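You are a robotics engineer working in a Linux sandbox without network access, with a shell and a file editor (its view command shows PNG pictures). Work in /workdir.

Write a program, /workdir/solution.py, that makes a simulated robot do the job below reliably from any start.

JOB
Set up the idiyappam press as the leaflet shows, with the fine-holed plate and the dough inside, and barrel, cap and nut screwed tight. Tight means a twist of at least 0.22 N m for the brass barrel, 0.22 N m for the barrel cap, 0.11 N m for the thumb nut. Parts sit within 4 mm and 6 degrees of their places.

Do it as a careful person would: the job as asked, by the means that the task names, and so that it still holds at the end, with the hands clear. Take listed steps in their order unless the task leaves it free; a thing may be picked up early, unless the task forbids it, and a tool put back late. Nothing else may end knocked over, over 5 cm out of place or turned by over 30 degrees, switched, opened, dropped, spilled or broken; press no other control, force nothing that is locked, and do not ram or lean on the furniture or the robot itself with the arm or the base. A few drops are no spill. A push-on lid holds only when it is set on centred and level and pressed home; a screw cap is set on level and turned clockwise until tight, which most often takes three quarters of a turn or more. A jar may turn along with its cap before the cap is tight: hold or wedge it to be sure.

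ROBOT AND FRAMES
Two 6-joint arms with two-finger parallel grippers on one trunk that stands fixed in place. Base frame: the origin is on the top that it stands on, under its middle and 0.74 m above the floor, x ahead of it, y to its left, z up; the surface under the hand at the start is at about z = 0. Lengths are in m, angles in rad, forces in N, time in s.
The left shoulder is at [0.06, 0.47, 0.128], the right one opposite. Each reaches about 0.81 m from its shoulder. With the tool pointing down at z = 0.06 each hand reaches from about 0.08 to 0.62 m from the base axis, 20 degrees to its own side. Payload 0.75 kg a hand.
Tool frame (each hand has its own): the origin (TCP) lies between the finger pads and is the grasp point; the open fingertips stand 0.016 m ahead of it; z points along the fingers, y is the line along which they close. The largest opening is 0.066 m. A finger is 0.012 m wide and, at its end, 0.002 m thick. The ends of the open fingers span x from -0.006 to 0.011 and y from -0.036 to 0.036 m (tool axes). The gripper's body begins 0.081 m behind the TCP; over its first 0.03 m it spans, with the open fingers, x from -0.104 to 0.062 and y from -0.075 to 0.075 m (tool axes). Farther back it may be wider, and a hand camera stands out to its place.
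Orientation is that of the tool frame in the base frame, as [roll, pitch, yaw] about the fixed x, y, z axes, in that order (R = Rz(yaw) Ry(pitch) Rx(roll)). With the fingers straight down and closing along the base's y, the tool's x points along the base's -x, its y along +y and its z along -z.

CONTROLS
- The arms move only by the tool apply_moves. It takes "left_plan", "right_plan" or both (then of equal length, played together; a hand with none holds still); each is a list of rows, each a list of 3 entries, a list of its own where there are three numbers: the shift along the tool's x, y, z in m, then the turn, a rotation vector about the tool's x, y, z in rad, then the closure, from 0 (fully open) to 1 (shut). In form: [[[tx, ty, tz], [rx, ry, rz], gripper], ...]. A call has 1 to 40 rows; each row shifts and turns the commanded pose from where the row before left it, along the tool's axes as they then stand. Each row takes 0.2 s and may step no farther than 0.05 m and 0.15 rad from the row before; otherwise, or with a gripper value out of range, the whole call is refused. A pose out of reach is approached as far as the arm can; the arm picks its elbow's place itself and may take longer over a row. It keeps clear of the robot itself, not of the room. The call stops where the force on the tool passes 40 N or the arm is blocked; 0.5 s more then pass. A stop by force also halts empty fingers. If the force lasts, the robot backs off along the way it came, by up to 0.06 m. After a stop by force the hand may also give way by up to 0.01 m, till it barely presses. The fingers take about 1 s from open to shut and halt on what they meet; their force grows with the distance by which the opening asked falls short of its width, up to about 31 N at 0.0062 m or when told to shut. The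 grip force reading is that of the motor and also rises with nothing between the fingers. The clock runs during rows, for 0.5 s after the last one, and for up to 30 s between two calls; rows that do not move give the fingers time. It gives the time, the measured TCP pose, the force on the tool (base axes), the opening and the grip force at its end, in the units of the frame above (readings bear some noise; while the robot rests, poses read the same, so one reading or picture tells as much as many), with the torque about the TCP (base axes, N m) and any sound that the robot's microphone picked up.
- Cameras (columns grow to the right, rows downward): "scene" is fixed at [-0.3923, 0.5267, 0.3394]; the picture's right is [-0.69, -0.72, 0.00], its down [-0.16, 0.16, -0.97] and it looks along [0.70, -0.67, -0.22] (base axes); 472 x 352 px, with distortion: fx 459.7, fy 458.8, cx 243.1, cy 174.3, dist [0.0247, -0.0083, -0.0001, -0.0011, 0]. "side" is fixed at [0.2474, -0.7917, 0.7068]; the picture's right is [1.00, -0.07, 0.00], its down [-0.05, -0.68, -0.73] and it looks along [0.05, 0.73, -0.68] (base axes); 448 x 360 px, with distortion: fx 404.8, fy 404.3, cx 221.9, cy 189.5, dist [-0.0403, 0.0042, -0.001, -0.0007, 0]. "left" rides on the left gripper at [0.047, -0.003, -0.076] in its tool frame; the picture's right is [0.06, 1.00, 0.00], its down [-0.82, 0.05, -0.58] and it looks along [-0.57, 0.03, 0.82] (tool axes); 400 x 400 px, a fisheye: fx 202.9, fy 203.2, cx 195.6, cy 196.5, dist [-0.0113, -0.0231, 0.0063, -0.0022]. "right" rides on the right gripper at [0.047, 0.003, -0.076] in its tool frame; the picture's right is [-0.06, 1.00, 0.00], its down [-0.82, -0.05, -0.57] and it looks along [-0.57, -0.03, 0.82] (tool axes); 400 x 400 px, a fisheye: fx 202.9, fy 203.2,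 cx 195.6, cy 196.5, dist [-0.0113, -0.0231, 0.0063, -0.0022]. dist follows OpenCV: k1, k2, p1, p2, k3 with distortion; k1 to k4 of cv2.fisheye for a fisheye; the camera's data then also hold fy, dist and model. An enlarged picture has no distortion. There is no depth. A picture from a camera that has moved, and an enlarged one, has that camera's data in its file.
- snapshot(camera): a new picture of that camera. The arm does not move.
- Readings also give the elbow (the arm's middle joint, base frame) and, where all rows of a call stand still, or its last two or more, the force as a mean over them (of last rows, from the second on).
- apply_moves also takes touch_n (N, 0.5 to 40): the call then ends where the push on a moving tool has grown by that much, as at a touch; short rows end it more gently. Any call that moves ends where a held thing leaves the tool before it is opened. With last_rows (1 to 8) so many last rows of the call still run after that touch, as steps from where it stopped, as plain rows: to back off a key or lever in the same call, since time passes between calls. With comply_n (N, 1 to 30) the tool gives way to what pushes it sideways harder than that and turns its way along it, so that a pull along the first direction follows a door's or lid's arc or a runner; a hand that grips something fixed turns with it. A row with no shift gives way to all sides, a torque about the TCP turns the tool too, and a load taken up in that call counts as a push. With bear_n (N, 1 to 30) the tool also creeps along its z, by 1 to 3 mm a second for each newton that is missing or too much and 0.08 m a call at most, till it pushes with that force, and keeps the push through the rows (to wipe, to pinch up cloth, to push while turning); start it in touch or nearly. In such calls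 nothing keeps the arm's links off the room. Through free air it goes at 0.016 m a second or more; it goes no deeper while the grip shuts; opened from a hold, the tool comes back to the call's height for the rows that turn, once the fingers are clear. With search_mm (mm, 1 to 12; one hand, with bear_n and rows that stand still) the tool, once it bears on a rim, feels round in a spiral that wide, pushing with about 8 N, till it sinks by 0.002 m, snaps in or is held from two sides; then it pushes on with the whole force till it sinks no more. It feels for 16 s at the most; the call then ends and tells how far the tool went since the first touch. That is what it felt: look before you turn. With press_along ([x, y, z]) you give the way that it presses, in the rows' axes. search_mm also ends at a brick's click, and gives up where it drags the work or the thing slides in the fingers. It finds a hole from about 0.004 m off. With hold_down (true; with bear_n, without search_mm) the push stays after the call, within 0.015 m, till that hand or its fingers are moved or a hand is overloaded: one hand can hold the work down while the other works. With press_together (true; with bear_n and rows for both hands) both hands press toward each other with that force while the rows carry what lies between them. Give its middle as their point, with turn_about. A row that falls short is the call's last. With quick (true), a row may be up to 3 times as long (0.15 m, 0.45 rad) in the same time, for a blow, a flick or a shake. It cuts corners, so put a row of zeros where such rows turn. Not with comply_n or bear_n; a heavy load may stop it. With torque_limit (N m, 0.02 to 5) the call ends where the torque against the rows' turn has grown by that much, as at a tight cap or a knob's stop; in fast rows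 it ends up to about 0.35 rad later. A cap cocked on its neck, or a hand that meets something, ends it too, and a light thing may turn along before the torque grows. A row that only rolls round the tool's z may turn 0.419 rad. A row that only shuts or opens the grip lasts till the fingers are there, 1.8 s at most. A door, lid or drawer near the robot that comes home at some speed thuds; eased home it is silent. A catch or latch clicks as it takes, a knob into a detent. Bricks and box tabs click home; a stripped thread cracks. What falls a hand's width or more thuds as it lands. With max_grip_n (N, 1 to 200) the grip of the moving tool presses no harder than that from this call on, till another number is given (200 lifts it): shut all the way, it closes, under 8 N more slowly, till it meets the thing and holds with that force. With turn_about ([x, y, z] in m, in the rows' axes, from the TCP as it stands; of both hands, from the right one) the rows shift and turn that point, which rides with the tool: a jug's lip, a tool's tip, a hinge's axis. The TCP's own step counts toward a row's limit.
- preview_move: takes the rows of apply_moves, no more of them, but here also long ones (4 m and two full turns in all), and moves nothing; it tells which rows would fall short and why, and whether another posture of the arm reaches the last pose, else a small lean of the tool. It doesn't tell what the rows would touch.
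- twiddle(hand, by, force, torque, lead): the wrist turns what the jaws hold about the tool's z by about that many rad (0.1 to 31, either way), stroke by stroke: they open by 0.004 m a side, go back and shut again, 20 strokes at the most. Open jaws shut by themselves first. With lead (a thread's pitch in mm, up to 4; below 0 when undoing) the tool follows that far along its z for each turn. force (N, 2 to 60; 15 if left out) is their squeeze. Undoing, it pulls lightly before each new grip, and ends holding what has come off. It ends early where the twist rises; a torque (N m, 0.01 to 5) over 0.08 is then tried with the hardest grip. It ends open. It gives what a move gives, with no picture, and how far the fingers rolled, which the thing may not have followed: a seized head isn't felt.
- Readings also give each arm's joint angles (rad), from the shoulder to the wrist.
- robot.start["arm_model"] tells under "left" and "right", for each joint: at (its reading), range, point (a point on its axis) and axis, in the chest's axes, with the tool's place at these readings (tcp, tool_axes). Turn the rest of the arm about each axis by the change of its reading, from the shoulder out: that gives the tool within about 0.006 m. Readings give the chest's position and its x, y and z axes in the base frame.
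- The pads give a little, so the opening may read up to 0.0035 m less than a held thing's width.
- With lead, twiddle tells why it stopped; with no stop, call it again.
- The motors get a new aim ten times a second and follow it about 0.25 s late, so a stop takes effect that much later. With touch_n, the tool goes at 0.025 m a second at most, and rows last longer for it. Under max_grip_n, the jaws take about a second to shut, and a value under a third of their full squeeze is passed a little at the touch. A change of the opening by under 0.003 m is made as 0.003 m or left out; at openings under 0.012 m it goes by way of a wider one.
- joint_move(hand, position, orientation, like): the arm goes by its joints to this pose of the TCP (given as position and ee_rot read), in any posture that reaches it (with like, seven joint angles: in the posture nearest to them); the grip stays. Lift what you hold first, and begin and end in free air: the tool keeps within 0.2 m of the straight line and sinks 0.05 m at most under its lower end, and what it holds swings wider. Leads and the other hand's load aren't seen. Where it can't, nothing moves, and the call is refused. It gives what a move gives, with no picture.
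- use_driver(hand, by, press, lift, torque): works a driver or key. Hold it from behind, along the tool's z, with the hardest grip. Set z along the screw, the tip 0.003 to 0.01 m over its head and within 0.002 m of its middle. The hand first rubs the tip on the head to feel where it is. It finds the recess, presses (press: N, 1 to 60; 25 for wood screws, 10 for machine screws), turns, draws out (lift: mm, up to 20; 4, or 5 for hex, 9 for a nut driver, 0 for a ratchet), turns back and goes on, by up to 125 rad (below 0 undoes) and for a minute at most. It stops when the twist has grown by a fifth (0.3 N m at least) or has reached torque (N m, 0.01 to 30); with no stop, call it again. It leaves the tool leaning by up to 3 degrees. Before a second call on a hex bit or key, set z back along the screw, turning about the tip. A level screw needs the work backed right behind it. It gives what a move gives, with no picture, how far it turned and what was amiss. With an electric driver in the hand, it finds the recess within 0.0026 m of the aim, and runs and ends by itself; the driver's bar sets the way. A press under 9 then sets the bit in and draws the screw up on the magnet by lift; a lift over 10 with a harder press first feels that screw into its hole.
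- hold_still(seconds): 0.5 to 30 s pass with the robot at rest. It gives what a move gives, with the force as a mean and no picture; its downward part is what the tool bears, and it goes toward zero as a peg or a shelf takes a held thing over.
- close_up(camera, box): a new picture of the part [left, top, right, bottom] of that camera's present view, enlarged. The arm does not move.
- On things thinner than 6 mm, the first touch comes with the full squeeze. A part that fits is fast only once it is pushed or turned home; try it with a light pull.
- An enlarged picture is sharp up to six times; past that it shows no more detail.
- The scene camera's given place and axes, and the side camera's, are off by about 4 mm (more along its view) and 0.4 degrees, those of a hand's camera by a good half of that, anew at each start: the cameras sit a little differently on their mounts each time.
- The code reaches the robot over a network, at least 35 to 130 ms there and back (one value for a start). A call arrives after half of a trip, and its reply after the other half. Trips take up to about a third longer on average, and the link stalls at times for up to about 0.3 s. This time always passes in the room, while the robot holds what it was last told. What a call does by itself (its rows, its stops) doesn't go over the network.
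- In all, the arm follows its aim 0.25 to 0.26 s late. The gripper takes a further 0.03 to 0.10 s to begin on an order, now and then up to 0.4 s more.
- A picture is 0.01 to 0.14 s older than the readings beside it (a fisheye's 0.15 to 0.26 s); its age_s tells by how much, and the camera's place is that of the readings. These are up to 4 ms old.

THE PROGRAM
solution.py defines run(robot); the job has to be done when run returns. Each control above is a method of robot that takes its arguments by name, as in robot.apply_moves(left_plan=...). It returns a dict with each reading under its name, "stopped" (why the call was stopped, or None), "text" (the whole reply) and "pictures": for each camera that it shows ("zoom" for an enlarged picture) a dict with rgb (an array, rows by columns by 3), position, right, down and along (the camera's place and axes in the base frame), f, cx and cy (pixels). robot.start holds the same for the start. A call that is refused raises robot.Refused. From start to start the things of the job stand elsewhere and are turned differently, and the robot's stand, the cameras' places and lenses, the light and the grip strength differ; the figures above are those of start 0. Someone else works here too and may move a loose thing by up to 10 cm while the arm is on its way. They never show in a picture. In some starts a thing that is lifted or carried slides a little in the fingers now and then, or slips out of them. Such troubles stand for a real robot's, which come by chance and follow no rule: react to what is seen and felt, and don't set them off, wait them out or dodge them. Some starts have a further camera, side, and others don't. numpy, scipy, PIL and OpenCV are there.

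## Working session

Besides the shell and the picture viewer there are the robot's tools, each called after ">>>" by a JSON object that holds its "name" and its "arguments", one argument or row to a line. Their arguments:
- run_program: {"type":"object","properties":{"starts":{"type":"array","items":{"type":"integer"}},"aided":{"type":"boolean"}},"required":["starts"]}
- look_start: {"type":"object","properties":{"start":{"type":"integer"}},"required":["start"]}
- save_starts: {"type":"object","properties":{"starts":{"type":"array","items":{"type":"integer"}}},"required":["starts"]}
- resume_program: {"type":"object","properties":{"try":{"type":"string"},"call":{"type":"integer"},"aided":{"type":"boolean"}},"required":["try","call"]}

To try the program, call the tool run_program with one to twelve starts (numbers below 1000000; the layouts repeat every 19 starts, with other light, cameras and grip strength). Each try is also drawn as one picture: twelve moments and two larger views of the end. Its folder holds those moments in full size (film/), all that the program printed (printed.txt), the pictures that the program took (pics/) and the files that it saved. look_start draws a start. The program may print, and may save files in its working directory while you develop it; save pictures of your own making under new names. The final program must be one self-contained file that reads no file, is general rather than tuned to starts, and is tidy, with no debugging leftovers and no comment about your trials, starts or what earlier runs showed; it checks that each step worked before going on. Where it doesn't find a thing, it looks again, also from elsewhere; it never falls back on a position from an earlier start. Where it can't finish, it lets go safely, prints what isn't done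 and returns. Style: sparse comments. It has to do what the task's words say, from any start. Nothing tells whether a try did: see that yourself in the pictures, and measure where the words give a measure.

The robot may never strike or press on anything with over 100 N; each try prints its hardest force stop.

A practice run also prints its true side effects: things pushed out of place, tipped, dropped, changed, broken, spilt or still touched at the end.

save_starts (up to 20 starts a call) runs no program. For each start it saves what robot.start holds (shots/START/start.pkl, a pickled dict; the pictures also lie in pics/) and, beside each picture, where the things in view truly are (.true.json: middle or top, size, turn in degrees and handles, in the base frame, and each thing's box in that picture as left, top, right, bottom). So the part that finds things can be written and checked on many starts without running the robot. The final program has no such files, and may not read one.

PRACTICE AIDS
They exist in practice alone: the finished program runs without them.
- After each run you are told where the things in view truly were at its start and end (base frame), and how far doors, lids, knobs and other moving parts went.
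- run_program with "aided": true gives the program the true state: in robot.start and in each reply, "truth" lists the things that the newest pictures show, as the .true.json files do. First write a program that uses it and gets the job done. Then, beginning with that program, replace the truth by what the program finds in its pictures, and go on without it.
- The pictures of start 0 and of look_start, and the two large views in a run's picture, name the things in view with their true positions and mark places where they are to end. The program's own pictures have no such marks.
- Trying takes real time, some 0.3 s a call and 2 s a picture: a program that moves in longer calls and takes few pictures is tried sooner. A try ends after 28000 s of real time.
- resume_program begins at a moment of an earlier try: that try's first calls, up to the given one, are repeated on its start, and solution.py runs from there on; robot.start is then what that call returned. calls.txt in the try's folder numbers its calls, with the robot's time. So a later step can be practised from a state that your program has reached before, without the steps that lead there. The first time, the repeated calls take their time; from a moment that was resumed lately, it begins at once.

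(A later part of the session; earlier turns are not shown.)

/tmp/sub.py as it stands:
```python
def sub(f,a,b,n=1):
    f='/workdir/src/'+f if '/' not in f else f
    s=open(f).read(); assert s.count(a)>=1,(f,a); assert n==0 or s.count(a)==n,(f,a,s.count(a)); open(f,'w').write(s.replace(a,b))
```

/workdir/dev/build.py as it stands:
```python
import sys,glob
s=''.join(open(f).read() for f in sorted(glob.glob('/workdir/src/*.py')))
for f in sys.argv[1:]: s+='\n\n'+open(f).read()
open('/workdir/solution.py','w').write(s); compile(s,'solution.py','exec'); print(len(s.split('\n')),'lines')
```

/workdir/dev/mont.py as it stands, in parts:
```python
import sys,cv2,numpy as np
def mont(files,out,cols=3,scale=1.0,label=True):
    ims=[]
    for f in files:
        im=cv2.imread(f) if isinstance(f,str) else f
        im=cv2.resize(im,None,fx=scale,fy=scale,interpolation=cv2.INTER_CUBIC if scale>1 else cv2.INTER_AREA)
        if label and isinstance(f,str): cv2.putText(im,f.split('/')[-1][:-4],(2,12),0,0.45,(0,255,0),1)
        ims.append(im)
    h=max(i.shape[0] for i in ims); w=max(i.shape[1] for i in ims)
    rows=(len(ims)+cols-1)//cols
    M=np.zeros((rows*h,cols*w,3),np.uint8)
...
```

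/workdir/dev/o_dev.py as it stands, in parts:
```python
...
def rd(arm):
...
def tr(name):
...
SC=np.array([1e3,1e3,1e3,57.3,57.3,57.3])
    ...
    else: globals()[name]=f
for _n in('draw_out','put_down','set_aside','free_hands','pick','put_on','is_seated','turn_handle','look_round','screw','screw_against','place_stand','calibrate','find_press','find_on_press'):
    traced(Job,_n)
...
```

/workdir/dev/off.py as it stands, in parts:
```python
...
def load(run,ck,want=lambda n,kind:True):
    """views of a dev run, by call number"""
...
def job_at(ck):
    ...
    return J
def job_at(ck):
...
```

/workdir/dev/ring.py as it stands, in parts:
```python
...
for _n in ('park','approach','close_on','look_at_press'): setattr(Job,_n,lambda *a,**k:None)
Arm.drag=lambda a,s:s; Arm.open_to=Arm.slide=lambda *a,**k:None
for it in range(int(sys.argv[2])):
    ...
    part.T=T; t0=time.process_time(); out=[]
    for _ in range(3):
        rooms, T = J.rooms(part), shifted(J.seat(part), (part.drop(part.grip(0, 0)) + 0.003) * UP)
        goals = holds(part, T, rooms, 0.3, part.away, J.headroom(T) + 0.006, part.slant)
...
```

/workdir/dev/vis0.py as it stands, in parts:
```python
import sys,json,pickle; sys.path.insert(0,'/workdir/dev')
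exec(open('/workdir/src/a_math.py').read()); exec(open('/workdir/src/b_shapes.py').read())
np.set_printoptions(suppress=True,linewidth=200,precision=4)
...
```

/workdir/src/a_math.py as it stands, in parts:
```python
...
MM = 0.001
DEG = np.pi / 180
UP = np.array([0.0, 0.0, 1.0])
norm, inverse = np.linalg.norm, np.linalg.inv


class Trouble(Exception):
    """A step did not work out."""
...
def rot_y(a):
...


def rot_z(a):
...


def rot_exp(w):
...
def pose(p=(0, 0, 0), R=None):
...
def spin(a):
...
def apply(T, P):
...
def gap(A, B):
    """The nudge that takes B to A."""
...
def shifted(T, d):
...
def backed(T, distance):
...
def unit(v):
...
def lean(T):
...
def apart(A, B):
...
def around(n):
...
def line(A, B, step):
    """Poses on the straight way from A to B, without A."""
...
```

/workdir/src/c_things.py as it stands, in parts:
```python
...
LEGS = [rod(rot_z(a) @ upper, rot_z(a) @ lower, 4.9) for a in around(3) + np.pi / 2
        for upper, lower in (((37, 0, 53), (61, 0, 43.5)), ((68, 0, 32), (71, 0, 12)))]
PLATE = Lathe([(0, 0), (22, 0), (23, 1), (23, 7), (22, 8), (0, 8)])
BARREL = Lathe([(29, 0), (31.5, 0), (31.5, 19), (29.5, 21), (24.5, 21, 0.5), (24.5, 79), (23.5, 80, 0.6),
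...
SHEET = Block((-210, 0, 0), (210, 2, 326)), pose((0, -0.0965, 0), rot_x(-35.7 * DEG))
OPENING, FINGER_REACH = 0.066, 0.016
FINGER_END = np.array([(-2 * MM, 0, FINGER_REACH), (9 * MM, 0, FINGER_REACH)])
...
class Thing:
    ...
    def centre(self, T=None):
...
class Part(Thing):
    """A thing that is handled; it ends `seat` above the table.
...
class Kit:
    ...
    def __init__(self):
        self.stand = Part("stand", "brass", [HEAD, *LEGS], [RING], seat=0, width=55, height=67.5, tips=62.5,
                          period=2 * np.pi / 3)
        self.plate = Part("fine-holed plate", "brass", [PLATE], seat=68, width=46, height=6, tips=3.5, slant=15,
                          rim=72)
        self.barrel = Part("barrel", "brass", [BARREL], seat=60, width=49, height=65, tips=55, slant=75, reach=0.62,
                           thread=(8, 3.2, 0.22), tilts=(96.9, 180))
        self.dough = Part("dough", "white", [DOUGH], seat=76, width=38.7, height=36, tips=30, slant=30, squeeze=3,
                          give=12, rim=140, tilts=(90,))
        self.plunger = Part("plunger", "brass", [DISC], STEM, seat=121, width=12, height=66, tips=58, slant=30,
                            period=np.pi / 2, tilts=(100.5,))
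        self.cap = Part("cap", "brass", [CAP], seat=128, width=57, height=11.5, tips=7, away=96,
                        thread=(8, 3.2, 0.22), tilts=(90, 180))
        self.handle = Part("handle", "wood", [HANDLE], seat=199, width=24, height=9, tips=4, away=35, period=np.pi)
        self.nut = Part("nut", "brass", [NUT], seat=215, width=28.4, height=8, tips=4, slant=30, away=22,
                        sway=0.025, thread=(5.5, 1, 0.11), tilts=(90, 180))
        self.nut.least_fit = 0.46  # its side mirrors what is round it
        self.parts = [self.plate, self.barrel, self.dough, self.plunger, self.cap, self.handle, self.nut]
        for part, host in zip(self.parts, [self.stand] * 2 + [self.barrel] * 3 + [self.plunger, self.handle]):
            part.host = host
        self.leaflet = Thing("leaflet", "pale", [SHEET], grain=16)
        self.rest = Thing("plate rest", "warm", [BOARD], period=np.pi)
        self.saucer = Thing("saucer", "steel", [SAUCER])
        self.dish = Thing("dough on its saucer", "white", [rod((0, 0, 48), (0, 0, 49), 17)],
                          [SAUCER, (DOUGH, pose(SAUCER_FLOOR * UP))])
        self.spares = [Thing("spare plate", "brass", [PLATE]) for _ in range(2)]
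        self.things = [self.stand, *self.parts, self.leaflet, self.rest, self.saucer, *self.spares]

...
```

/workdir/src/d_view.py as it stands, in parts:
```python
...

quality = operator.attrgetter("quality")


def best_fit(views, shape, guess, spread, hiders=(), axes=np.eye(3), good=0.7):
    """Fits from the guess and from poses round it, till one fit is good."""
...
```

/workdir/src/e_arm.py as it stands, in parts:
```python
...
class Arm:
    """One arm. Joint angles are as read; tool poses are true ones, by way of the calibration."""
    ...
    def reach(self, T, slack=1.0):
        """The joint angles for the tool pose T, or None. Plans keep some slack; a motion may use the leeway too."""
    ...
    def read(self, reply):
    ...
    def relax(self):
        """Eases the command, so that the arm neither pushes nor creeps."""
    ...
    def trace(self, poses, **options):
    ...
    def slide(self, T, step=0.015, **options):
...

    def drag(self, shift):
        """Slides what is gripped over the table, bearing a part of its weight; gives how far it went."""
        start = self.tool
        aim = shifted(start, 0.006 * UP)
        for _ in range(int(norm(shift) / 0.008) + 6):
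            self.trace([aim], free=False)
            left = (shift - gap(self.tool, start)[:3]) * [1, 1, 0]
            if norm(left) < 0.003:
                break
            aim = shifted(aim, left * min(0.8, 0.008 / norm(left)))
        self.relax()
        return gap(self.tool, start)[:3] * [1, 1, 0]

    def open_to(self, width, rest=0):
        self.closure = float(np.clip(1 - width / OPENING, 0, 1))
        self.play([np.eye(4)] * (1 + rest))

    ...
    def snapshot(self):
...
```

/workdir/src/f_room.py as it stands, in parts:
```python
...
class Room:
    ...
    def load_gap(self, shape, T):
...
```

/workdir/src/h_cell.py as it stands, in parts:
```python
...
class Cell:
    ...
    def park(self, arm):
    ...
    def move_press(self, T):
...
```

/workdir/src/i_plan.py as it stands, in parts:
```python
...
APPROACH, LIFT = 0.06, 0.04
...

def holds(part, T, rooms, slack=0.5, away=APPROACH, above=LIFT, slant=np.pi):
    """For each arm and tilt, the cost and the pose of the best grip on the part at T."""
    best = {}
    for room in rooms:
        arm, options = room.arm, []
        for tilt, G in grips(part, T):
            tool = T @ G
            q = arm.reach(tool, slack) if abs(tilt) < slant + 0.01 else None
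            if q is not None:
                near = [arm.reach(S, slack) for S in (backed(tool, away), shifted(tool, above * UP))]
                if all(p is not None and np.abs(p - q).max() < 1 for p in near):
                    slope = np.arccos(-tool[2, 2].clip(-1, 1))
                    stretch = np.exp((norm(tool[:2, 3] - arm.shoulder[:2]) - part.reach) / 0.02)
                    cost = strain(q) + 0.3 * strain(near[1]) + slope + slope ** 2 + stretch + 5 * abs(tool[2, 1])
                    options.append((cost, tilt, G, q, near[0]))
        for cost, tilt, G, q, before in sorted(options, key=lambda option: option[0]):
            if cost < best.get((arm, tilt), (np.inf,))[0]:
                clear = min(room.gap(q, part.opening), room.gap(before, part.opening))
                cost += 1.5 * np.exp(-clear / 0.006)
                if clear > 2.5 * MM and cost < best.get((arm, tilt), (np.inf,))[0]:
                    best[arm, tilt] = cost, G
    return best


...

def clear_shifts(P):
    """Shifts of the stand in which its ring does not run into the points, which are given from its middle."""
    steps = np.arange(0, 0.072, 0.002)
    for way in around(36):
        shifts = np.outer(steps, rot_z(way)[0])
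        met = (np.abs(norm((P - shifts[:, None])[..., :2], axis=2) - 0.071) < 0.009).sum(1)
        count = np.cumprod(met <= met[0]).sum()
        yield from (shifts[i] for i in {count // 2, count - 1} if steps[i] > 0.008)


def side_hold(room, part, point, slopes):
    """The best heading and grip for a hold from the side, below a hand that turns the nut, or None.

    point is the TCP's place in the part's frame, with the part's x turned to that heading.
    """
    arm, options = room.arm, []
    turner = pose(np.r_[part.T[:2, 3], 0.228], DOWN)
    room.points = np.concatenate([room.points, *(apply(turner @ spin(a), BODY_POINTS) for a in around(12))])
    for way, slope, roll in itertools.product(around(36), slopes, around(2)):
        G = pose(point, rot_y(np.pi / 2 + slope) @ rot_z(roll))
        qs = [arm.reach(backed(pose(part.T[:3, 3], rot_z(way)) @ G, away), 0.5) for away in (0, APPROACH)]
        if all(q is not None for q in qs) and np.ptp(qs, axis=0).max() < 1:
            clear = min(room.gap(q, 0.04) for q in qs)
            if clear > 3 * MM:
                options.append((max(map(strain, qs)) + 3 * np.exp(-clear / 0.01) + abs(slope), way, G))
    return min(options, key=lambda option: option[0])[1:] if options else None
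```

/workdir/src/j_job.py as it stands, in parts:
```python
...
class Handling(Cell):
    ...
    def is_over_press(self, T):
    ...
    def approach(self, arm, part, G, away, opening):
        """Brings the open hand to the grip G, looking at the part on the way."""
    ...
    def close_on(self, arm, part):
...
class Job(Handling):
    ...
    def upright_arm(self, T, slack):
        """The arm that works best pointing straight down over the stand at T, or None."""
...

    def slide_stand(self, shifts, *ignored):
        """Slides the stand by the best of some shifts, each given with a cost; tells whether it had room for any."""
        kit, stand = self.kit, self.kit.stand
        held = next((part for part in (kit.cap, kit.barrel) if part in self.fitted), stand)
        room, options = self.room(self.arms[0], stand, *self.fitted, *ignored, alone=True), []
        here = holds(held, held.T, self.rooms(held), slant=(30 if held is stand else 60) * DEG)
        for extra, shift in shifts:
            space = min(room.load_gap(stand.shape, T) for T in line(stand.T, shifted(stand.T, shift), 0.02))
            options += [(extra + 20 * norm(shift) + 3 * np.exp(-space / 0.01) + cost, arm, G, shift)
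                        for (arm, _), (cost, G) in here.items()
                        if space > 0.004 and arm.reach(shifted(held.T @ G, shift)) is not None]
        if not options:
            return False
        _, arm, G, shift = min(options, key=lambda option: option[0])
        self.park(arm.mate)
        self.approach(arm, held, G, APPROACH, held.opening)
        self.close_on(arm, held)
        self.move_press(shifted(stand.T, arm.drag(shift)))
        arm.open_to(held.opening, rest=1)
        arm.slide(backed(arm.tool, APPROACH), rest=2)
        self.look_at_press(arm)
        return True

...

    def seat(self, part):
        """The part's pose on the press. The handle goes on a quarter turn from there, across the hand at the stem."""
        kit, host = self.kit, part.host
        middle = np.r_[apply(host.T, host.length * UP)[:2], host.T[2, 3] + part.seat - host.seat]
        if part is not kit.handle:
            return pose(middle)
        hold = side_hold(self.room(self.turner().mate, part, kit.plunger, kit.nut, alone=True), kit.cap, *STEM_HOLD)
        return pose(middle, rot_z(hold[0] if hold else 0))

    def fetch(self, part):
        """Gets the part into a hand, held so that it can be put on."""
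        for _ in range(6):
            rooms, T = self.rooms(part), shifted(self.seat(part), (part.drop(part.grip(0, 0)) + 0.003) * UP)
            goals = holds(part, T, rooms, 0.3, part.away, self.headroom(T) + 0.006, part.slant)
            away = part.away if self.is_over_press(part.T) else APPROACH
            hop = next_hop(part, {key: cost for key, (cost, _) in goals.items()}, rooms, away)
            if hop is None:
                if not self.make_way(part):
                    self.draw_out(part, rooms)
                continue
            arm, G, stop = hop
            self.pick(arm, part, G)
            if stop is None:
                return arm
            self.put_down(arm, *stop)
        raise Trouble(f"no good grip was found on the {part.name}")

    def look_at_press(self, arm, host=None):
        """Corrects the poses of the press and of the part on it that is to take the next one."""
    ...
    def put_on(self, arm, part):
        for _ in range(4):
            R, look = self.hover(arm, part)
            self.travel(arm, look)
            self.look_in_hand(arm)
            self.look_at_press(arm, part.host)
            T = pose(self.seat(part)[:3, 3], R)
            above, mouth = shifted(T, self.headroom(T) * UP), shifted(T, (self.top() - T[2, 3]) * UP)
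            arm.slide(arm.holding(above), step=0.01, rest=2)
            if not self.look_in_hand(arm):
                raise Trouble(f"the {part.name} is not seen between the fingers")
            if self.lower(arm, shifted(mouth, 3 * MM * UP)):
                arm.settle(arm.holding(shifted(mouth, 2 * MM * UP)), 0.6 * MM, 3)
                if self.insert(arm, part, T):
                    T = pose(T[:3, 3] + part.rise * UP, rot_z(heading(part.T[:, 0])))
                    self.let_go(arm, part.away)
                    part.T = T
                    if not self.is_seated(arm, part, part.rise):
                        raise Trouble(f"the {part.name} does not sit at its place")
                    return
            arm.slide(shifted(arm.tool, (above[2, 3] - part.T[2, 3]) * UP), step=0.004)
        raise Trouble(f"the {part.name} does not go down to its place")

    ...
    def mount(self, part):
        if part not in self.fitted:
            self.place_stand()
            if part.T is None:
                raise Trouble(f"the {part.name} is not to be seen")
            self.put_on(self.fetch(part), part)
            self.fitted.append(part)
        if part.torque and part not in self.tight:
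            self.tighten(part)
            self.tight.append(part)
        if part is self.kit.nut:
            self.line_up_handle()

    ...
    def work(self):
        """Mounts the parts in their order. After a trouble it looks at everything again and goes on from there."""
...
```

```bash
cd /workdir; cat > /tmp/e.py <<'E'
exec(open('/tmp/sub.py').read())
s=open('/workdir/src/j_job.py').read()
a=s.index('    def slide_stand(self'); b=s.index('    def seat(self, part):')
s=s[:a]+'''    def plan_slide(self, held, shifts, slack, tip, ignored):
        """The arm, grip, shift and tipping for the best of the shifts that leaves the stand in reach, or None."""
        stand, rooms = self.kit.stand, self.rooms(held)
        room, options = self.room(self.arms[0], stand, *self.fitted, ignored, alone=True), []
        for shift in shifts:
            if self.upright_arm(shifted(stand.T, shift), slack):
                space = min(room.load_gap(stand.shape, T) for T in line(stand.T, shifted(stand.T, shift), 0.02))
                options += [(20 * norm(shift) + 3 * np.exp(-space / 0.01), shift)] if space > 0.004 else []
        for _, shift in sorted(options, key=cheapest):
            edge = pose(stand.T[:3, 3] + RING_RADIUS * unit(shift))
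            tipping = edge @ pose(R=rot_exp(tip * np.cross(UP, unit(shift)))) @ inverse(edge)
            here = holds(held, held.T, rooms, slant=(30 if held is stand else 60) * DEG, along=shift if tip else None)
            for (arm, _), (_, G) in sorted(here.items(), key=lambda item: item[1][0]):
                if all(arm.reach(T @ held.T @ G) is not None for T in (tipping, pose(shift), pose(shift) @ tipping)):
                    return arm, G, shift, tipping
        return None

    def slide_stand(self, shifts, slack, tip=0.0, ignored=None):
        """Slides the stand by one of the shifts, tipped forward by that angle; tells whether any was possible."""
        kit, stand = self.kit, self.kit.stand
        held = next((part for part in (kit.cap, kit.barrel) if part in self.fitted), stand)
        plan = self.plan_slide(held, shifts, slack, tip, ignored)
        if plan is None:
            return False
        arm, G, shift, tipping = plan
        self.park(arm.mate)
        self.approach(arm, held, G, APPROACH, held.opening)
        self.close_on(arm, held)
        self.move_press(shifted(stand.T, arm.drag(shift, tipping)))
        arm.open_to(held.opening, rest=1)
        arm.slide(backed(arm.tool, APPROACH), rest=2)
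        self.look_at_press(arm)
        return True

    def place_stand(self):
        """Slides the stand, as little as will do, if no hand can screw the parts on where it is."""
        stand = self.kit.stand
        if self.upright_arm(stand.T, 0.2 if self.fitted else 0.8):
            return
        grid = np.mgrid[-0.16:0.161:0.008, -0.16:0.161:0.008, 0:1].reshape(3, -1).T
        self.slide_stand(grid[norm(grid, axis=1) < 0.16], 1.3)
        if self.upright_arm(stand.T, 0.5) is None:
            raise Trouble("the stand is out of reach")

    def make_way(self, part):
        """Slides the stand away from a part close by; if it is in the ring, that is tipped to pass over it."""
        offset = (part.centre() - self.kit.stand.T[:3, 3]) * [1, 1, 0]
        wanted = RING_RADIUS + part.shape.radius + 0.025
        if self.is_over_press(part.T) or norm(offset) > wanted - 0.01:
            return False
        tip = (apply(part.T, part.shape.points)[:, 2].max() + 0.012) / 0.14 if norm(offset) < 0.07 else 0.0
        shifts = [offset - wanted * rot_z(way)[0] for way in around(72)]
        return self.slide_stand([shift for shift in shifts if unit(shift) @ offset < 0.012], 0.8, min(tip, 0.35), part)

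'''+s[b:]
open('/workdir/src/j_job.py','w').write(s)
s=open('/workdir/src/i_plan.py').read()
a=s.index('def clear_shifts('); b=s.index('def side_hold(')
s=s[:a]+s[b:]
s=s.replace('''above=LIFT, slant=np.pi):
    """For each arm and tilt, the cost and the pose of the best grip on the part at T."""''','''above=LIFT, slant=np.pi, along=None):
    """For each arm and tilt, the cost and the pose of the best grip on the part at T that closes along that line."""''')
s=s.replace('''            q = arm.reach(tool, slack) if abs(tilt) < slant + 0.01 else None
''','''            wanted = abs(tilt) < slant + 0.01 and (along is None or abs(tool[:3, 1] @ unit(along)) > 0.97)
            q = arm.reach(tool, slack) if wanted else None
''')
s=s.replace("key=lambda option: option[0]","key=cheapest")
open('/workdir/src/i_plan.py','w').write(s)
s=open('/workdir/src/e_arm.py').read()
a=s.index('    def drag('); b=s.index('    def open_to(')
s=s[:a]+'''    def drag(self, shift, tipping):
        """Slides what is gripped over the table, tipped so and bearing a part of its weight; gives how far it went."""
        level, start = self.tool, tipping @ self.tool
        aim = shifted(start, 0.006 * UP)
        self.slide(aim, step=0.006, free=False)
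        for _ in range(int(norm(shift) / 0.008) + 6):
            left = (shift - gap(self.tool, start)[:3]) * [1, 1, 0]
            if norm(left) < 0.003:
                break
            aim = shifted(aim, left * min(0.8, 0.008 / norm(left)))
            self.trace([aim], free=False)
        moved = gap(self.tool, start)[:3] * [1, 1, 0]
        self.slide(shifted(level, moved), step=0.004, free=False)
        self.relax()
        return moved

'''+s[b:]
open('/workdir/src/e_arm.py','w').write(s)
sub('a_math.py','norm, inverse = np.linalg.norm, np.linalg.inv\n','norm, inverse = np.linalg.norm, np.linalg.inv\ncheapest, quality = operator.itemgetter(0), operator.attrgetter("quality")\n')
sub('d_view.py','quality = operator.attrgetter("quality")\n\n\n','')
sub('c_things.py','OPENING, FINGER_REACH = 0.066, 0.016','OPENING, FINGER_REACH, RING_RADIUS = 0.066, 0.016, 0.08')
E
python3 /tmp/e.py; grep -n "key=lambda" src/*.py | cut -c1-170; cat > dev/o_t.py <<'E'
_drag=Arm.drag
def drag(a,shift,tipping):
    tr_=Arm.trace
    def t2(a,poses,**k):
        tr_(a,poses,**k); RB.snapshot(camera='scene'); print('tool',(gap(a.tool,T0)*SC).round(1),rd(a)[:50],tr('stand'),tr('fine-holed plate'))
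    T0=a.tool; Arm.trace=t2; print('shift',shift*1e3,'tip',lean(tipping)/DEG)
    try: return _drag(a,shift,tipping)
    finally: Arm.trace=tr_
Arm.drag=drag
def go(J):
    J.mount(J.kit.plate); print('done')
def run(robot,_run=run):
    global RESUME
    RESUME='/workdir/runs/076_start57/ck_135.pkl'; _run(robot)
E
sed -i "s/'place_stand','calibrate'/'place_stand','make_way','plan_slide','calibrate'/" dev/o_dev.py; python3 dev/build.py dev/o_dev.py dev/o_t.py; sed -i 's/Arm.drag=lambda a,s:s;/Arm.drag=lambda a,s,t:s;/' dev/ring.py; (OMP_NUM_THREADS=1 timeout 550 python3 dev/ring.py 1 60 > /tmp/r1.txt 2>&1 &)
```

```text
src/g_find.py:55:        T = max((overlap(view, thing, S) for S in options), key=lambda result: result[0] or 0)[1]
src/g_find.py:90:    for score, T in sorted(scored, key=lambda item: -item[0]):
src/g_find.py:95:        near = sorted(views, key=lambda view: -(overlap(view, thing, T)[0] or 0))[:4]
src/g_find.py:99:    return sorted(found, key=lambda item: 0.05 * lean(item[1]) - item[0])
src/g_find.py:213:    return sorted((postures[i] for i in chosen), key=lambda q: q[5])
src/h_cell.py:72:        return sorted(self.arms, key=lambda arm: norm(spot - arm.shoulder))
src/h_cell.py:84:            postures = sorted(self.viewpoints(arm, middle, (0.07, 0.1)), key=lambda q: norm(q - arm.q) + strain(q))
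src/h_cell.py:150:        score, T, _ = max(found, key=lambda each: each[0], default=(0, None, None))
src/j_job.py:137:        rest = min(part.rests, key=lambda rest: abs(lean(rest) - lean(part.T)))
src/j_job.py:205:            for (arm, _), (_, G) in sorted(here.items(), key=lambda item: item[1][0]):
src/j_job.py:304:            for cost, R, look, q in sorted(ways, key=lambda way: way[0])[:1]:
src/j_job.py:308:        return min(options, key=lambda option: option[0])[1:]
2217 lines
```

>>> {"name": "resume_program", "arguments": {
  "try": "076_start57",
  "call": 135,
  "aided": true
}}

```text
start 57: the program ran to its end; ended at 357 s after 15 calls; force stops 0; side effects: none; picture: runs/077_start57/film.png
truly, at the start (base frame, m): press stand middle [0.288, -0.08, 0.036], turned -119.0 degrees; fine-holed plate middle [0.415, 0.178, 0.026], turned -92.0 degrees; dough roll middle [0.211, 0.284, 0.027], turned -58.0 degrees; brass plunger middle [0.253, -0.29, 0.053], turned 158.0 degrees; cross handle middle [0.438, -0.178, 0.008], turned -89.0 degrees; brass barrel middle [0.24, 0.124, 0.029], turned 37.0 degrees; barrel cap middle [0.287, -0.397, 0.012], turned 59.0 degrees; thumb nut middle [0.537, -0.312, 0.01], turned -102.0 degrees; slotted plate middle [0.413, 0.098, 0.026], turned -62.0 degrees; plate rest middle [0.415, 0.178, 0.011], turned -92.0 degrees; star plate middle [0.418, 0.258, 0.026], turned -92.0 degrees; leaflet middle [0.645, -0.022, 0.133], turned -84.0 degrees; steel saucer middle [0.211, 0.284, 0.006], turned -58.0 degrees
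truly, at the end (base frame, m): press stand middle [0.283, -0.068, 0.036], turned -117.0 degrees; fine-holed plate middle [0.274, -0.105, 0.004], turned -13.0 degrees; dough roll middle [0.211, 0.284, 0.027], turned -58.0 degrees; brass plunger middle [0.253, -0.29, 0.053], turned 158.0 degrees; cross handle middle [0.438, -0.178, 0.008], turned -89.0 degrees; brass barrel middle [0.24, 0.124, 0.029], turned 37.0 degrees; barrel cap middle [0.287, -0.397, 0.012], turned 59.0 degrees; thumb nut middle [0.537, -0.312, 0.01], turned -102.0 degrees; slotted plate middle [0.413, 0.098, 0.026], turned -62.0 degrees; plate rest middle [0.416, 0.178, 0.011], turned -92.0 degrees; star plate middle [0.418, 0.258, 0.026], turned -92.0 degrees; steel saucer middle [0.211, 0.284, 0.006], turned -58.0 degrees; leaflet middle [0.645, -0.022, 0.133], turned -84.0 degrees
shift [-96.74  71.1    0.  ] tip 8.27873745248032
tool [-3.2 10.3  3.5 -3.5 -5.9  1.4] F[ 10.4 -16.2  -6.9] M[0.15 0.27 0.14] w55.4 g23.2 true [0.286, -0.071, 0.036] yaw -117.0 tilt 0 true [0.274, -0.107, 0.004] yaw -12.0 tilt 0
 return self.slide_stand([shift for shift in shifts if unit(shift) @ offset < 0.012], 0.8, min(tip, 0.35), part)
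           ~~~~~~~~~~~~~~~~^^^^^^^^^^^^^^^^^^^^^^^^^^^^^^^^^^^^^^^^^^^^^^^^^^^^^^^^^^^^^^^^^^^^^^^^^^^^^^^^^^^^^^^^
  File "solution.py", line 1708, in slide_stand
    self.move_press(shifted(stand.T, arm.drag(shift, tipping)))
                                     ~~~~~~~~^^^^^^^^^^^^^^^^
  File "solution.py", line 2209, in drag
    try: return _drag(a,shift,tipping)
                ~~~~~^^^^^^^^^^^^^^^^^
  File "solution.py", line 745, in drag
    self.trace([aim], free=False)
    ~~~~~~~~~~^^^^^^^^^^^^^^^^^^^
  File "solution.py", line 2207, in t2
    tr_(a,poses,**k); RB.snapshot(camera='scene'); print('tool',(gap(a.tool,T0)*SC).round(1),rd(a)[:50],tr('stand'),tr('fine-holed plate'))
    ~~~^^^^^^^^^^^^^
  File "solution.py", line 2179, in _tr
    else: _trace(a,poses,**k)
          ~~~~~~^^^^^^^^^^^^^
  File "solution.py", line 719, in trace
    self.follow(path, **options)
    ~~~~~~~~~~~^^^^^^^^^^^^^^^^^
  File "solution.py", line 693, in follow
    raise Trouble(f"the {self.side} arm was stopped on its way")
<run_path>.Trouble: the left arm was stopped on its way
```

```bash
cd /workdir; cat runs/077_start57/log.txt | cut -c1-300; cat /tmp/r1.txt | sort -k2,2 -k4,4; python3 - <<'E'
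import pickle
L=pickle.load(open('/workdir/runs/077_start57/log.pkl','rb'))
for n,k,r in L[-7:]:
    print(n,len(k.get('left_plan',[])),r.get('left_position'),r.get('left_ee_rot'),r.get('left_ft_force'),r.get('left_moment'),r.get('left_gripper_width'))
print([t for t in L[-1][2].get('truth',[])][:1])
E
```

```text
 135  328  == mount fine-holed plate: ck_135
 135  328  mount fine-ho
 135  328   place_stand
 135  328   hop none
 135  328   make_way fine-ho
 135  328    plan_slide stand ([-0.14  0.01  0.  ],[-0.14  0.02  0.  ],[-0.13  0.03  0.  ],[-0.13  0.04  0.  ]) 0.8000 0.1445 fine-ho
 135  328    -> plan_slide (left,[ 3 5 77]L165,[-0.1   0.07  0.  ],[ 2 -1 -29]L8) 
 139  346    fit stand q0.75 d [ 0.6 -1.1 -0.2 -0.2  0.1 -1.6] at [289.5 -80.1  -0.2] L0.2 err [1.6 0.  0.3]
 141  348    fit stand q0.75 d [-0.4 -0.1  0.3 -0.1 -0.1  0. ] at [289.1 -80.2   0.1] L0.3 err [ 1.1 -0.   0.6]
 143  350    fit stand q0.77 d [-0.   0.   0.1 -0.  -0.   0. ] at [289.  -80.2   0.2] L0.3 err [1.1 0.  0.7]
 146  352    close_on left stand
 147  354    -> close_on  w54.8
 150  357    !! left joints allow a turn about the tool's z of: [5.236, -0.873] | stopped in row 1 (left hand): the held thing left the tool; the commanded pose is now the measured one
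 150  357    x the left arm was stopped on its way
 150  357   x the left arm was stopped on its way
18 barrel rest 0 r138 hop right 15  cpu 0
6 barrel rest 1 r138 hop right 37  cpu 0
0 cap rest 0 r115 hop right 0  cpu 0
16 cap rest 0 r31 way True 107 hop right 15 via cpu 27
6 cap rest 0 r31 way True 116 hop right 0  cpu 12
12 cap rest 2 r18 way True 141 hop right 40 via cpu 32
8 cap rest 2 r17 way True 122 hop right 40 via cpu 39
8 fine-h rest 0 r16 way True 115 hop right 0  cpu 10
9 fine-h rest 0 r34 way False 0 rakes 0 STUCK cpu 8
16 handle rest 0 r145 hop left 0 via cpu 3
18 handle rest 0 r124 hop right 0  cpu 0
1 nut rest 0 r8 way True 117 hop left 15  cpu 30
14 nut rest 2 r23 way True 103 hop right 40 via cpu 54
2 plunge rest 1 r104 hop left 41 via cpu 4
apply_moves 1 [0.2926, -0.0729, 0.0794] [3.124, -0.274, -2.005] [-0.5, 2.4, -0.4] [-0.09, -0.08, 0.04] 0.066
apply_moves 1 [0.2922, -0.0726, 0.0794] [3.126, -0.269, -2.005] [3.1, -5.8, -0.2] [0.09, 0.12, -0.05] 0.066
apply_moves 1 [0.2899, -0.0737, 0.0798] [3.126, -0.269, -2.007] [2.7, -2.4, -2.0] [0.05, 0.06, 0.0] 0.066
apply_moves 3 [0.2907, -0.0733, 0.08] [3.124, -0.27, -2.007] [3.1, -4.5, 0.0] [0.15, -0.11, 0.06] 0.0548
apply_moves 4 [0.2876, -0.0629, 0.0831] [-3.035, -0.281, -2.013] [10.4, -16.2, -6.9] [0.15, 0.27, 0.14] 0.0554
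snapshot 0 None None None None None
apply_moves 1 [0.2724, -0.0617, 0.0941] [-3.012, -0.293, -2.053] [-0.1, -0.3, -0.1] [0.02, 0.06, 0.0] 0.0
[{'name': 'press stand', 'centre': [0.283, -0.068, 0.036], 'size': [0.16, 0.16, 0.072], 'yaw': -117.0, 'tilt': 0, 'foot_top_z': [0.0, 0.072]}]
```

```bash
cd /workdir; cat > /tmp/e.py <<'E'
exec(open('/tmp/sub.py').read())
s=open('/workdir/src/j_job.py').read()
a=s.index('    def plan_slide(self'); b=s.index('    def seat(self, part):')
s=s[:a]+'''    def roomy(self, shifts, *ignored):
        """Those shifts that the stand has room for, each with a cost."""
        stand = self.kit.stand
        room = self.room(self.arms[0], stand, *self.fitted, *ignored, alone=True)
        for shift in shifts:
            space = min(room.load_gap(stand.shape, T) for T in line(stand.T, shifted(stand.T, shift), 0.02))
            if space > 0.004:
                yield 20 * norm(shift) + 3 * np.exp(-space / 0.01), shift

    def slide_stand(self, arm, G, shift, guide, held, lift=0.0):
        """Slides the stand by one of its pieces, with the grip G in the guide's frame."""
        self.park(arm.mate)
        self.approach(arm, guide, G, APPROACH, held.opening)
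        self.close_on(arm, held)
        self.move_press(shifted(self.kit.stand.T, arm.drag(shift, lift)))
        arm.open_to(held.opening, rest=1)
        arm.slide(backed(arm.tool, APPROACH), rest=2)
        self.look_at_press(arm)

    def place_stand(self):
        """Slides the stand, as little as will do, if no hand can screw the parts on where it is."""
        kit, stand = self.kit, self.kit.stand
        if self.upright_arm(stand.T, 0.2 if self.fitted else 0.8):
            return
        held = next((part for part in (kit.cap, kit.barrel) if part in self.fitted), stand)
        here = holds(held, held.T, self.rooms(held), slant=(30 if held is stand else 60) * DEG)
        grid = np.mgrid[-0.16:0.161:0.008, -0.16:0.161:0.008, 0:1].reshape(3, -1).T
        shifts = [shift for shift in grid if norm(shift) < 0.16 and self.upright_arm(shifted(stand.T, shift), 1.3)]
        options = [(cost + effort, arm, G, shift) for effort, shift in self.roomy(shifts)
                   for (arm, _), (cost, G) in here.items() if arm.reach(shifted(held.T @ G, shift)) is not None]
        if not options:
            raise Trouble("there is no place for the stand within reach")
        self.slide_stand(*min(options, key=cheapest)[1:], held, held)
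        if self.upright_arm(stand.T, 0.5) is None:
            raise Trouble("the stand is still out of reach")

    def make_way(self, part):
        """Lifts a leg and pushes the stand off a part that lies in or by its ring; tells whether that was possible."""
        stand, leg, options = self.kit.stand, self.kit.leg, []
        offset, wanted = (part.centre() - stand.T[:3, 3]) * [1, 1, 0], RING_RADIUS + part.shape.radius + 0.02
        if self.is_over_press(part.T) or norm(offset) > wanted - 0.01:
            return False
        lift = min(apply(part.T, part.shape.points)[:, 2].max() + 0.012, 0.048)
        for turn, room in itertools.product(around(3) + np.pi / 2, self.rooms(leg)):
            ways = [stand.T[:3, :3] @ rot_z(turn + veer)[:, 0] for veer in (0, -0.25, 0.25)]
            shifts = [(offset @ way - np.sqrt(wanted ** 2 - norm(np.cross(offset, way)) ** 2)) * way
                      for way in ways if offset @ way > -0.045]
            for effort, shift in self.roomy(shifts, part):
                options += [(cost + effort, room.arm, G, shift)
                            for cost, G in leg_holds(room, stand.T, turn, shift + lift * UP)]
        if options:
            self.slide_stand(*min(options, key=cheapest)[1:], stand, leg, lift)
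        return bool(options)

'''+s[b:]
s=s.replace('''        for _ in range(6):
            rooms, T''','''        for _ in range(6):
            self.place_stand()
            rooms, T''').replace('''            self.place_stand()
            if part.T is None:''','''            if part.T is None:''').replace("key=lambda option: option[0]","key=cheapest").replace("key=lambda way: way[0]","key=cheapest")
open('/workdir/src/j_job.py','w').write(s)
s=open('/workdir/src/i_plan.py').read()
s=s.replace('''above=LIFT, slant=np.pi, along=None):
    """For each arm and tilt, the cost and the pose of the best grip on the part at T that closes along that line."""''','''above=LIFT, slant=np.pi):
    """For each arm and tilt, the cost and the pose of the best grip on the part at T."""''')
s=s.replace('''            wanted = abs(tilt) < slant + 0.01 and (along is None or abs(tool[:3, 1] @ unit(along)) > 0.97)
            q = arm.reach(tool, slack) if wanted else None
''','''            q = arm.reach(tool, slack) if abs(tilt) < slant + 0.01 else None
''')
s=s.replace('''def side_hold(''','''def leg_holds(room, T, turn, shift):
    """Costs and grips for taking the stand at T by the knee of the leg with that heading, and shifting it."""
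    for slope, roll in itertools.product(np.arange(0, 76, 15) * DEG, around(2)):
        G = spin(turn) @ pose(KNEE, rot_y(np.pi + slope) @ rot_z(roll)) @ pose(-0.006 * UP)
        qs = [room.arm.reach(S, 0.5) for S in (backed(T @ G, APPROACH), T @ G, shifted(T @ G, shift))]
        if all(q is not None for q in qs) and np.ptp(qs, axis=0).max() < 1:
            clear = min(room.gap(q, 0.032) for q in qs[:2])
            if clear > 3 * MM:
                yield max(map(strain, qs)) + 3 * np.exp(-clear / 0.01), G


def side_hold(''')
open('/workdir/src/i_plan.py','w').write(s)
s=open('/workdir/src/e_arm.py').read()
a=s.index('    def drag('); b=s.index('    def open_to(')
s=s[:a]+'''    def drag(self, shift, lift):
        """Slides what is gripped over the table, lifted so high or bearing a part of it; gives how far it went."""
        start, axes = self.tool, [1, 1, bool(lift)]
        aim = shifted(start, 0.006 * UP)
        self.trace([aim], free=False)
        for goal in (lift * UP, shift + lift * UP):
            for _ in range(int(norm(goal) / 0.008) + 5):
                left = (goal - gap(self.tool, start)[:3]) * axes
                if norm(left) < 0.003:
                    break
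                aim = shifted(aim, left * min(0.8, 0.008 / norm(left)))
                self.trace([aim], free=False)
        moved = gap(self.tool, start)[:3] * [1, 1, 0]
        self.trace(line(aim, shifted(start, moved), 0.004), free=False)
        self.relax()
        return moved

'''+s[b:]
open('/workdir/src/e_arm.py','w').write(s)
sub('c_things.py','''PLATE = Lathe''','''KNEE = np.array([65, 0, 38]) * MM
PLATE = Lathe''')
sub('c_things.py','''        self.plate = Part(''','''        self.leg = Part("stand's leg", "brass", LEGS[:2], seat=0, width=10, height=0, tips=0)
        self.plate = Part(''')
E
python3 /tmp/e.py; sed -i "s/'plan_slide'/'slide_stand'/" dev/o_dev.py; cat > dev/o_t.py <<'E'
_drag=Arm.drag
def drag(a,shift,lift):
    tr_=Arm.trace
    def t2(a,poses,**k):
        tr_(a,poses,**k); RB.snapshot(camera='scene'); print('tool',(gap(a.tool,T0)*SC).round(),rd(a)[:50],tr('stand')[5:],tr('fine-holed plate')[5:28])
    T0=a.tool; Arm.trace=t2; print('shift',shift*1e3,'lift',lift,lean(T0)/DEG)
    try: return _drag(a,shift,lift)
    finally: Arm.trace=tr_
Arm.drag=drag
def go(J):
    try: J.mount(J.kit.plate); print('done')
    except Trouble as e: print(e)
def run(robot,_run=run):
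    global RESUME
    RESUME='/workdir/runs/076_start57/ck_135.pkl'; _run(robot)
E
python3 dev/build.py dev/o_dev.py dev/o_t.py; pkill -f ring.py; python3 - <<'E'
exec(open('/workdir/dev/off.py').read())
J=job_at('076_start57/ck_135.pkl'); Job.slide_stand=lambda J,a,G,s,*k: print(a.side,G.round(3),s,k[-1]); print(J.make_way(J.kit.plate))
E
```

```text
2231 lines
right [[-0.87  0.5   0.    0.06]
 [ 0.5   0.87 -0.   -0.03]
 [-0.    0.   -1.    0.04]
 [ 0.    0.    0.    1.  ]] [-0.11  0.05 -0.  ] 0.02022877170372138
True
```

>>> {"name": "resume_program", "arguments": {
  "try": "076_start57",
  "call": 135,
  "aided": true
}}

```text
start 57: the program ran to its end; ended at 407 s after 99 calls; force stops 0; side effects: none; picture: runs/078_start57/film.png
truly, at the start (base frame, m): press stand middle [0.288, -0.08, 0.036], turned -119.0 degrees; fine-holed plate middle [0.415, 0.178, 0.026], turned -92.0 degrees; dough roll middle [0.211, 0.284, 0.027], turned -58.0 degrees; brass plunger middle [0.253, -0.29, 0.053], turned 158.0 degrees; cross handle middle [0.438, -0.178, 0.008], turned -89.0 degrees; brass barrel middle [0.24, 0.124, 0.029], turned 37.0 degrees; barrel cap middle [0.287, -0.397, 0.012], turned 59.0 degrees; thumb nut middle [0.537, -0.312, 0.01], turned -102.0 degrees; slotted plate middle [0.413, 0.098, 0.026], turned -62.0 degrees; plate rest middle [0.415, 0.178, 0.011], turned -92.0 degrees; star plate middle [0.418, 0.258, 0.026], turned -92.0 degrees; leaflet middle [0.645, -0.022, 0.133], turned -84.0 degrees; steel saucer middle [0.211, 0.284, 0.006], turned -58.0 degrees
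truly, at the end (base frame, m): press stand middle [0.181, -0.028, 0.036], turned -118.0 degrees; fine-holed plate middle [0.181, -0.028, 0.072], turned -32.0 degrees; dough roll middle [0.211, 0.284, 0.027], turned -58.0 degrees; brass plunger middle [0.253, -0.29, 0.053], turned 158.0 degrees; cross handle middle [0.438, -0.178, 0.008], turned -89.0 degrees; brass barrel middle [0.24, 0.124, 0.029], turned 37.0 degrees; barrel cap middle [0.287, -0.397, 0.012], turned 59.0 degrees; thumb nut middle [0.537, -0.312, 0.01], turned -102.0 degrees; slotted plate middle [0.413, 0.098, 0.026], turned -62.0 degrees; steel saucer middle [0.211, 0.284, 0.006], turned -58.0 degrees; plate rest middle [0.416, 0.178, 0.011], turned -92.0 degrees; star plate middle [0.418, 0.258, 0.026], turned -92.0 degrees; steel canister middle [0.69, 0.52, 0.068], turned -76.0 degrees
ilt 10 [0.274, -0.107, 0.004] 
tool [-13.   4.  27.  -1.   0.  -2.] F[10.2  3.2 -5.9] M[-0.11  0.08  0.  ] w9.8 g23.0  [0.275, -0.074, 0.049] yaw -119.0 tilt 10 [0.274, -0.107, 0.004] 
tool [-25.  11.  25.  -1.  -0.  -2.] F[ 6.9  4.8 -7.3] M[-0.21 -0.02 -0.01] w9.8 g22.9  [0.262, -0.067, 0.048] yaw -119.0 tilt 9 [0.274, -0.107, 0.004] 
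tool [-27.  12.  25.  -1.   0.  -2.] F[ 9.8  1.6 -6.8] M[-0.08  0.08 -0.03] w9.8 g22.8  [0.262, -0.067, 0.048] yaw -119.0 tilt 9 [0.274, -0.107, 0.004] 
tool [-41.  19.  23.  -1.   0.  -2.] F[ 6.6  5.7 -7.2] M[-0.18 -0.04 -0.03] w9.8 g23.0  [0.246, -0.06, 0.047] yaw -119.0 tilt 8 [0.274, -0.107, 0.004] 
tool [-42.  20.  24.  -1.   0.  -2.] F[ 5.4 -3.1 -9.7] M[ 0.12 -0.15 -0.03] w9.8 g23.1  [0.246, -0.06, 0.047] yaw -120.0 tilt 9 [0.274, -0.107, 0.004] 
tool [-55.  27.  24.  -1.   0.  -1.] F[ 3.5 -0.5 -8.7] M[-0.17 -0.09  0.  ] w9.8 g22.8  [0.232, -0.052, 0.048] yaw -119.0 tilt 9 [0.274, -0.107, 0.004] 
tool [-56.  28.  25.  -1.   0.  -2.] F[ 6.2 -3.  -7.3] M[-0.13  0.04  0.04] w9.8 g22.6  [0.232, -0.052, 0.048] yaw -119.0 tilt 9 [0.274, -0.107, 0.004] 
tool [-68.  36.  25.  -1.  -0.  -1.] F[ 3.8 -0.9 -7.5] M[-0.19 -0.08  0.03] w9.8 g23.3  [0.219, -0.044, 0.048] yaw -118.0 tilt 9 [0.274, -0.107, 0.004] 
tool [-68.  38.  25.  -1.  -0.  -2.] F[ 8.6  3.  -4.6] M[-0.15  0.15  0.  ] w9.8 g22.9  [0.22, -0.044, 0.048] yaw -117.0 tilt 9 [0.274, -0.107, 0.004] 
tool [-83.  43.  22.  -1.  -0.  -2.] F[ 5.1  2.3 -6.4] M[-0.04 -0.1  -0.04] w9.8 g22.8  [0.205, -0.038, 0.046] yaw -118.0 tilt 8 [0.274, -0.107, 0.004] 
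tool [-83.  44.  24.  -1.  -0.  -2.] F[ 5.2 -3.8 -7.4] M[ 0.07 -0.03 -0.02] w9.8 g23.5  [0.204, -0.037, 0.047] yaw -118.0 tilt 9 [0.274, -0.107, 0.004] 
tool [-94.  50.  23.  -0.  -0.  -2.] F[ 4.3  1.9 -6.7] M[-0.04 -0.19 -0.01] w9.8 g22.6  [0.192, -0.031, 0.047] yaw -117.0 tilt 8 [0.274, -0.107, 0.004] 
tool [-96.  50.  23.  -1.  -0.  -2.] F[ 7.8  1.4 -4.5] M[-0.12  0.09 -0.01] w9.8 g22.8  [0.192, -0.032, 0.046] yaw -118.0 tilt 8 [0.274, -0.107, 0.004] 
tool [-110.   56.   22.   -0.   -0.   -2.] F[ 5.6  2.1 -4.9] M[-0.21 -0.07  0.03] w9.8 g22.8  [0.177, -0.025, 0.046] yaw -118.0 tilt 8 [0.274, -0.107, 0.004] 
tool [-110.   56.   19.   -0.   -0.   -1.] F[ 3.7  0.3 -3.2] M[-0.15  0.11 -0.01] w9.8 g22.9  [0.178, -0.026, 0.045] yaw -118.0 tilt 6 [0.274, -0.107, 0.004] 
tool [-107.   53.   -1.   -1.    0.   -0.] F[ 0.8 -1.2 10.7] M[-0.2  -0.02  0.03] w9.8 g23.3  [0.181, -0.028, 0.036] yaw -118.0 tilt 0 [0.274, -0.107, 0.004] 
done
```

```bash
cd /workdir; python3 - <<'E'
s=open('/workdir/dev/ring.py').read()
s=s.replace("    for _ in range(3):\n        rooms","    for _ in range(4):\n        S=K.stand.T\n        try: J.place_stand()\n        except Trouble as e: out.append(str(e)+' STUCK'); break\n        if apart(S,K.stand.T): out.append(f'placed {apart(S,K.stand.T)*1e3:.0f}')\n        rooms")
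open('/workdir/dev/ring.py','w').write(s)
E
(OMP_NUM_THREADS=1 timeout 1500 python3 dev/ring.py 1 90 > /tmp/r1.txt 2>&1 &); grep "== mount nut" runs/076_start{41,28,32}/log.txt; cat > dev/o_t.py <<'E'
_drag=Arm.drag
def drag(a,shift,lift):
    tr_=Arm.trace; c=[0]
    def t2(a,poses,**k):
        tr_(a,poses,**k); c[0]+=1
        if c[0]%3==0: RB.snapshot(camera='scene'); print((gap(a.tool,T0)*SC).round(),rd(a)[:20],f'w{a.width*1e3:.1f}',tr('stand')[5:])
    T0=a.tool; Arm.trace=t2; print('shift',shift*1e3,'lift',lift,lean(T0)/DEG)
    try: return _drag(a,shift,lift)
    finally: Arm.trace=tr_
Arm.drag=drag
def go(J):
    K=J.kit; fake=K.dough; T=fake.T; J.fitted.remove(fake); fake.T=pose(K.stand.T[:3,3]+[0.02,0.02,0])@fake.rests[1]
    _ss=Job.slide_stand
    def ss(J,*a): fake.T=T; J.fitted.append(fake); return _ss(J,*a[:-1],0.032)
    Job.slide_stand=ss
    try: print(J.make_way(fake)); Job.slide_stand=_ss; J.work(); print(J.to_do)
    except Trouble as e: print(e)
def run(robot,_run=run):
    global RESUME
    RESUME='/workdir/runs/076_start41/ck_NNN.pkl'; _run(robot)
E
```

```text
runs/076_start41/log.txt: 510  780  == mount nut: ck_510
runs/076_start28/log.txt: 469  716  == mount nut: ck_469
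runs/076_start32/log.txt: 406  604  == mount nut: ck_406
```

```bash
cd /workdir; sed -i 's#076_start41/ck_NNN#076_start32/ck_406#' dev/o_t.py; python3 dev/build.py dev/o_dev.py dev/o_t.py; python3 - <<'E'
exec(open('/workdir/dev/off.py').read())
J=job_at('076_start32/ck_406.pkl'); Job.slide_stand=lambda J,a,G,s,*k: print(a.side,lean(G)/DEG,s,k[-1])
K=J.kit; fake=K.dough; J.fitted.remove(fake); fake.T=pose(K.stand.T[:3,3]+[0.02,0.02,0])@fake.rests[1]
print(J.make_way(fake))
E
```

```text
2236 lines
right 120.00000000000001 [0.   0.15 0.  ] 0.048
True
```

>>> {"name": "resume_program", "arguments": {
  "try": "076_start32",
  "call": 406,
  "aided": true
}}

```text
start 32: the program ran to its end; ended at 627 s after 16 calls; force stops 0; side effects: none; picture: runs/079_start32/film.png
truly, at the start (base frame, m): press stand middle [0.258, -0.046, 0.036], turned -74.0 degrees; fine-holed plate middle [0.429, 0.246, 0.026], turned -101.0 degrees; dough roll middle [0.242, 0.265, 0.027], turned -88.0 degrees; brass plunger middle [0.264, -0.483, 0.053], turned -143.0 degrees; cross handle middle [0.251, -0.258, 0.008], turned 27.0 degrees; brass barrel middle [0.317, 0.143, 0.029], turned 3.0 degrees; barrel cap middle [0.439, -0.116, 0.012], turned 104.0 degrees; thumb nut middle [0.321, -0.351, 0.01], turned 44.0 degrees; slotted plate middle [0.413, 0.167, 0.026], turned -71.0 degrees; plate rest middle [0.429, 0.246, 0.011], turned -101.0 degrees; steel saucer middle [0.242, 0.265, 0.006], turned -88.0 degrees; star plate middle [0.445, 0.324, 0.026], turned -101.0 degrees; leaflet middle [0.648, -0.165, 0.133], turned -91.0 degrees
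truly, at the end (base frame, m): press stand middle [0.257, -0.048, 0.036], turned -75.0 degrees; fine-holed plate middle [0.256, -0.048, 0.072], turned 61.0 degrees; dough roll middle [0.257, -0.047, 0.099], turned 114.0 degrees; brass plunger middle [0.256, -0.049, 0.173], turned -121.0 degrees; cross handle middle [0.256, -0.049, 0.207], turned 150.0 degrees; brass barrel middle [0.257, -0.048, 0.1], turned -119.0 degrees; barrel cap middle [0.257, -0.048, 0.14], turned -106.0 degrees; thumb nut middle [0.321, -0.351, 0.01], turned 44.0 degrees; star plate middle [0.445, 0.324, 0.026], turned -101.0 degrees; slotted plate middle [0.413, 0.167, 0.026], turned -71.0 degrees; steel saucer middle [0.242, 0.265, 0.006], turned -88.0 degrees; plate rest middle [0.429, 0.246, 0.011], turned -101.0 degrees; leaflet middle [0.648, -0.165, 0.133], turned -91.0 degrees; steel canister middle [0.69, 0.52, 0.068], turned -76.0 degrees
shift [  0.58 148.36   0.12] lift 0.032 120.65846765284076
[-3. -4.  7. -3.  1.  0.] F[  3.7   5.8 -19.5] w9.8 [0.256, -0.048, 0.036] yaw -75.0 tilt 0
the right arm was stopped on its way
```

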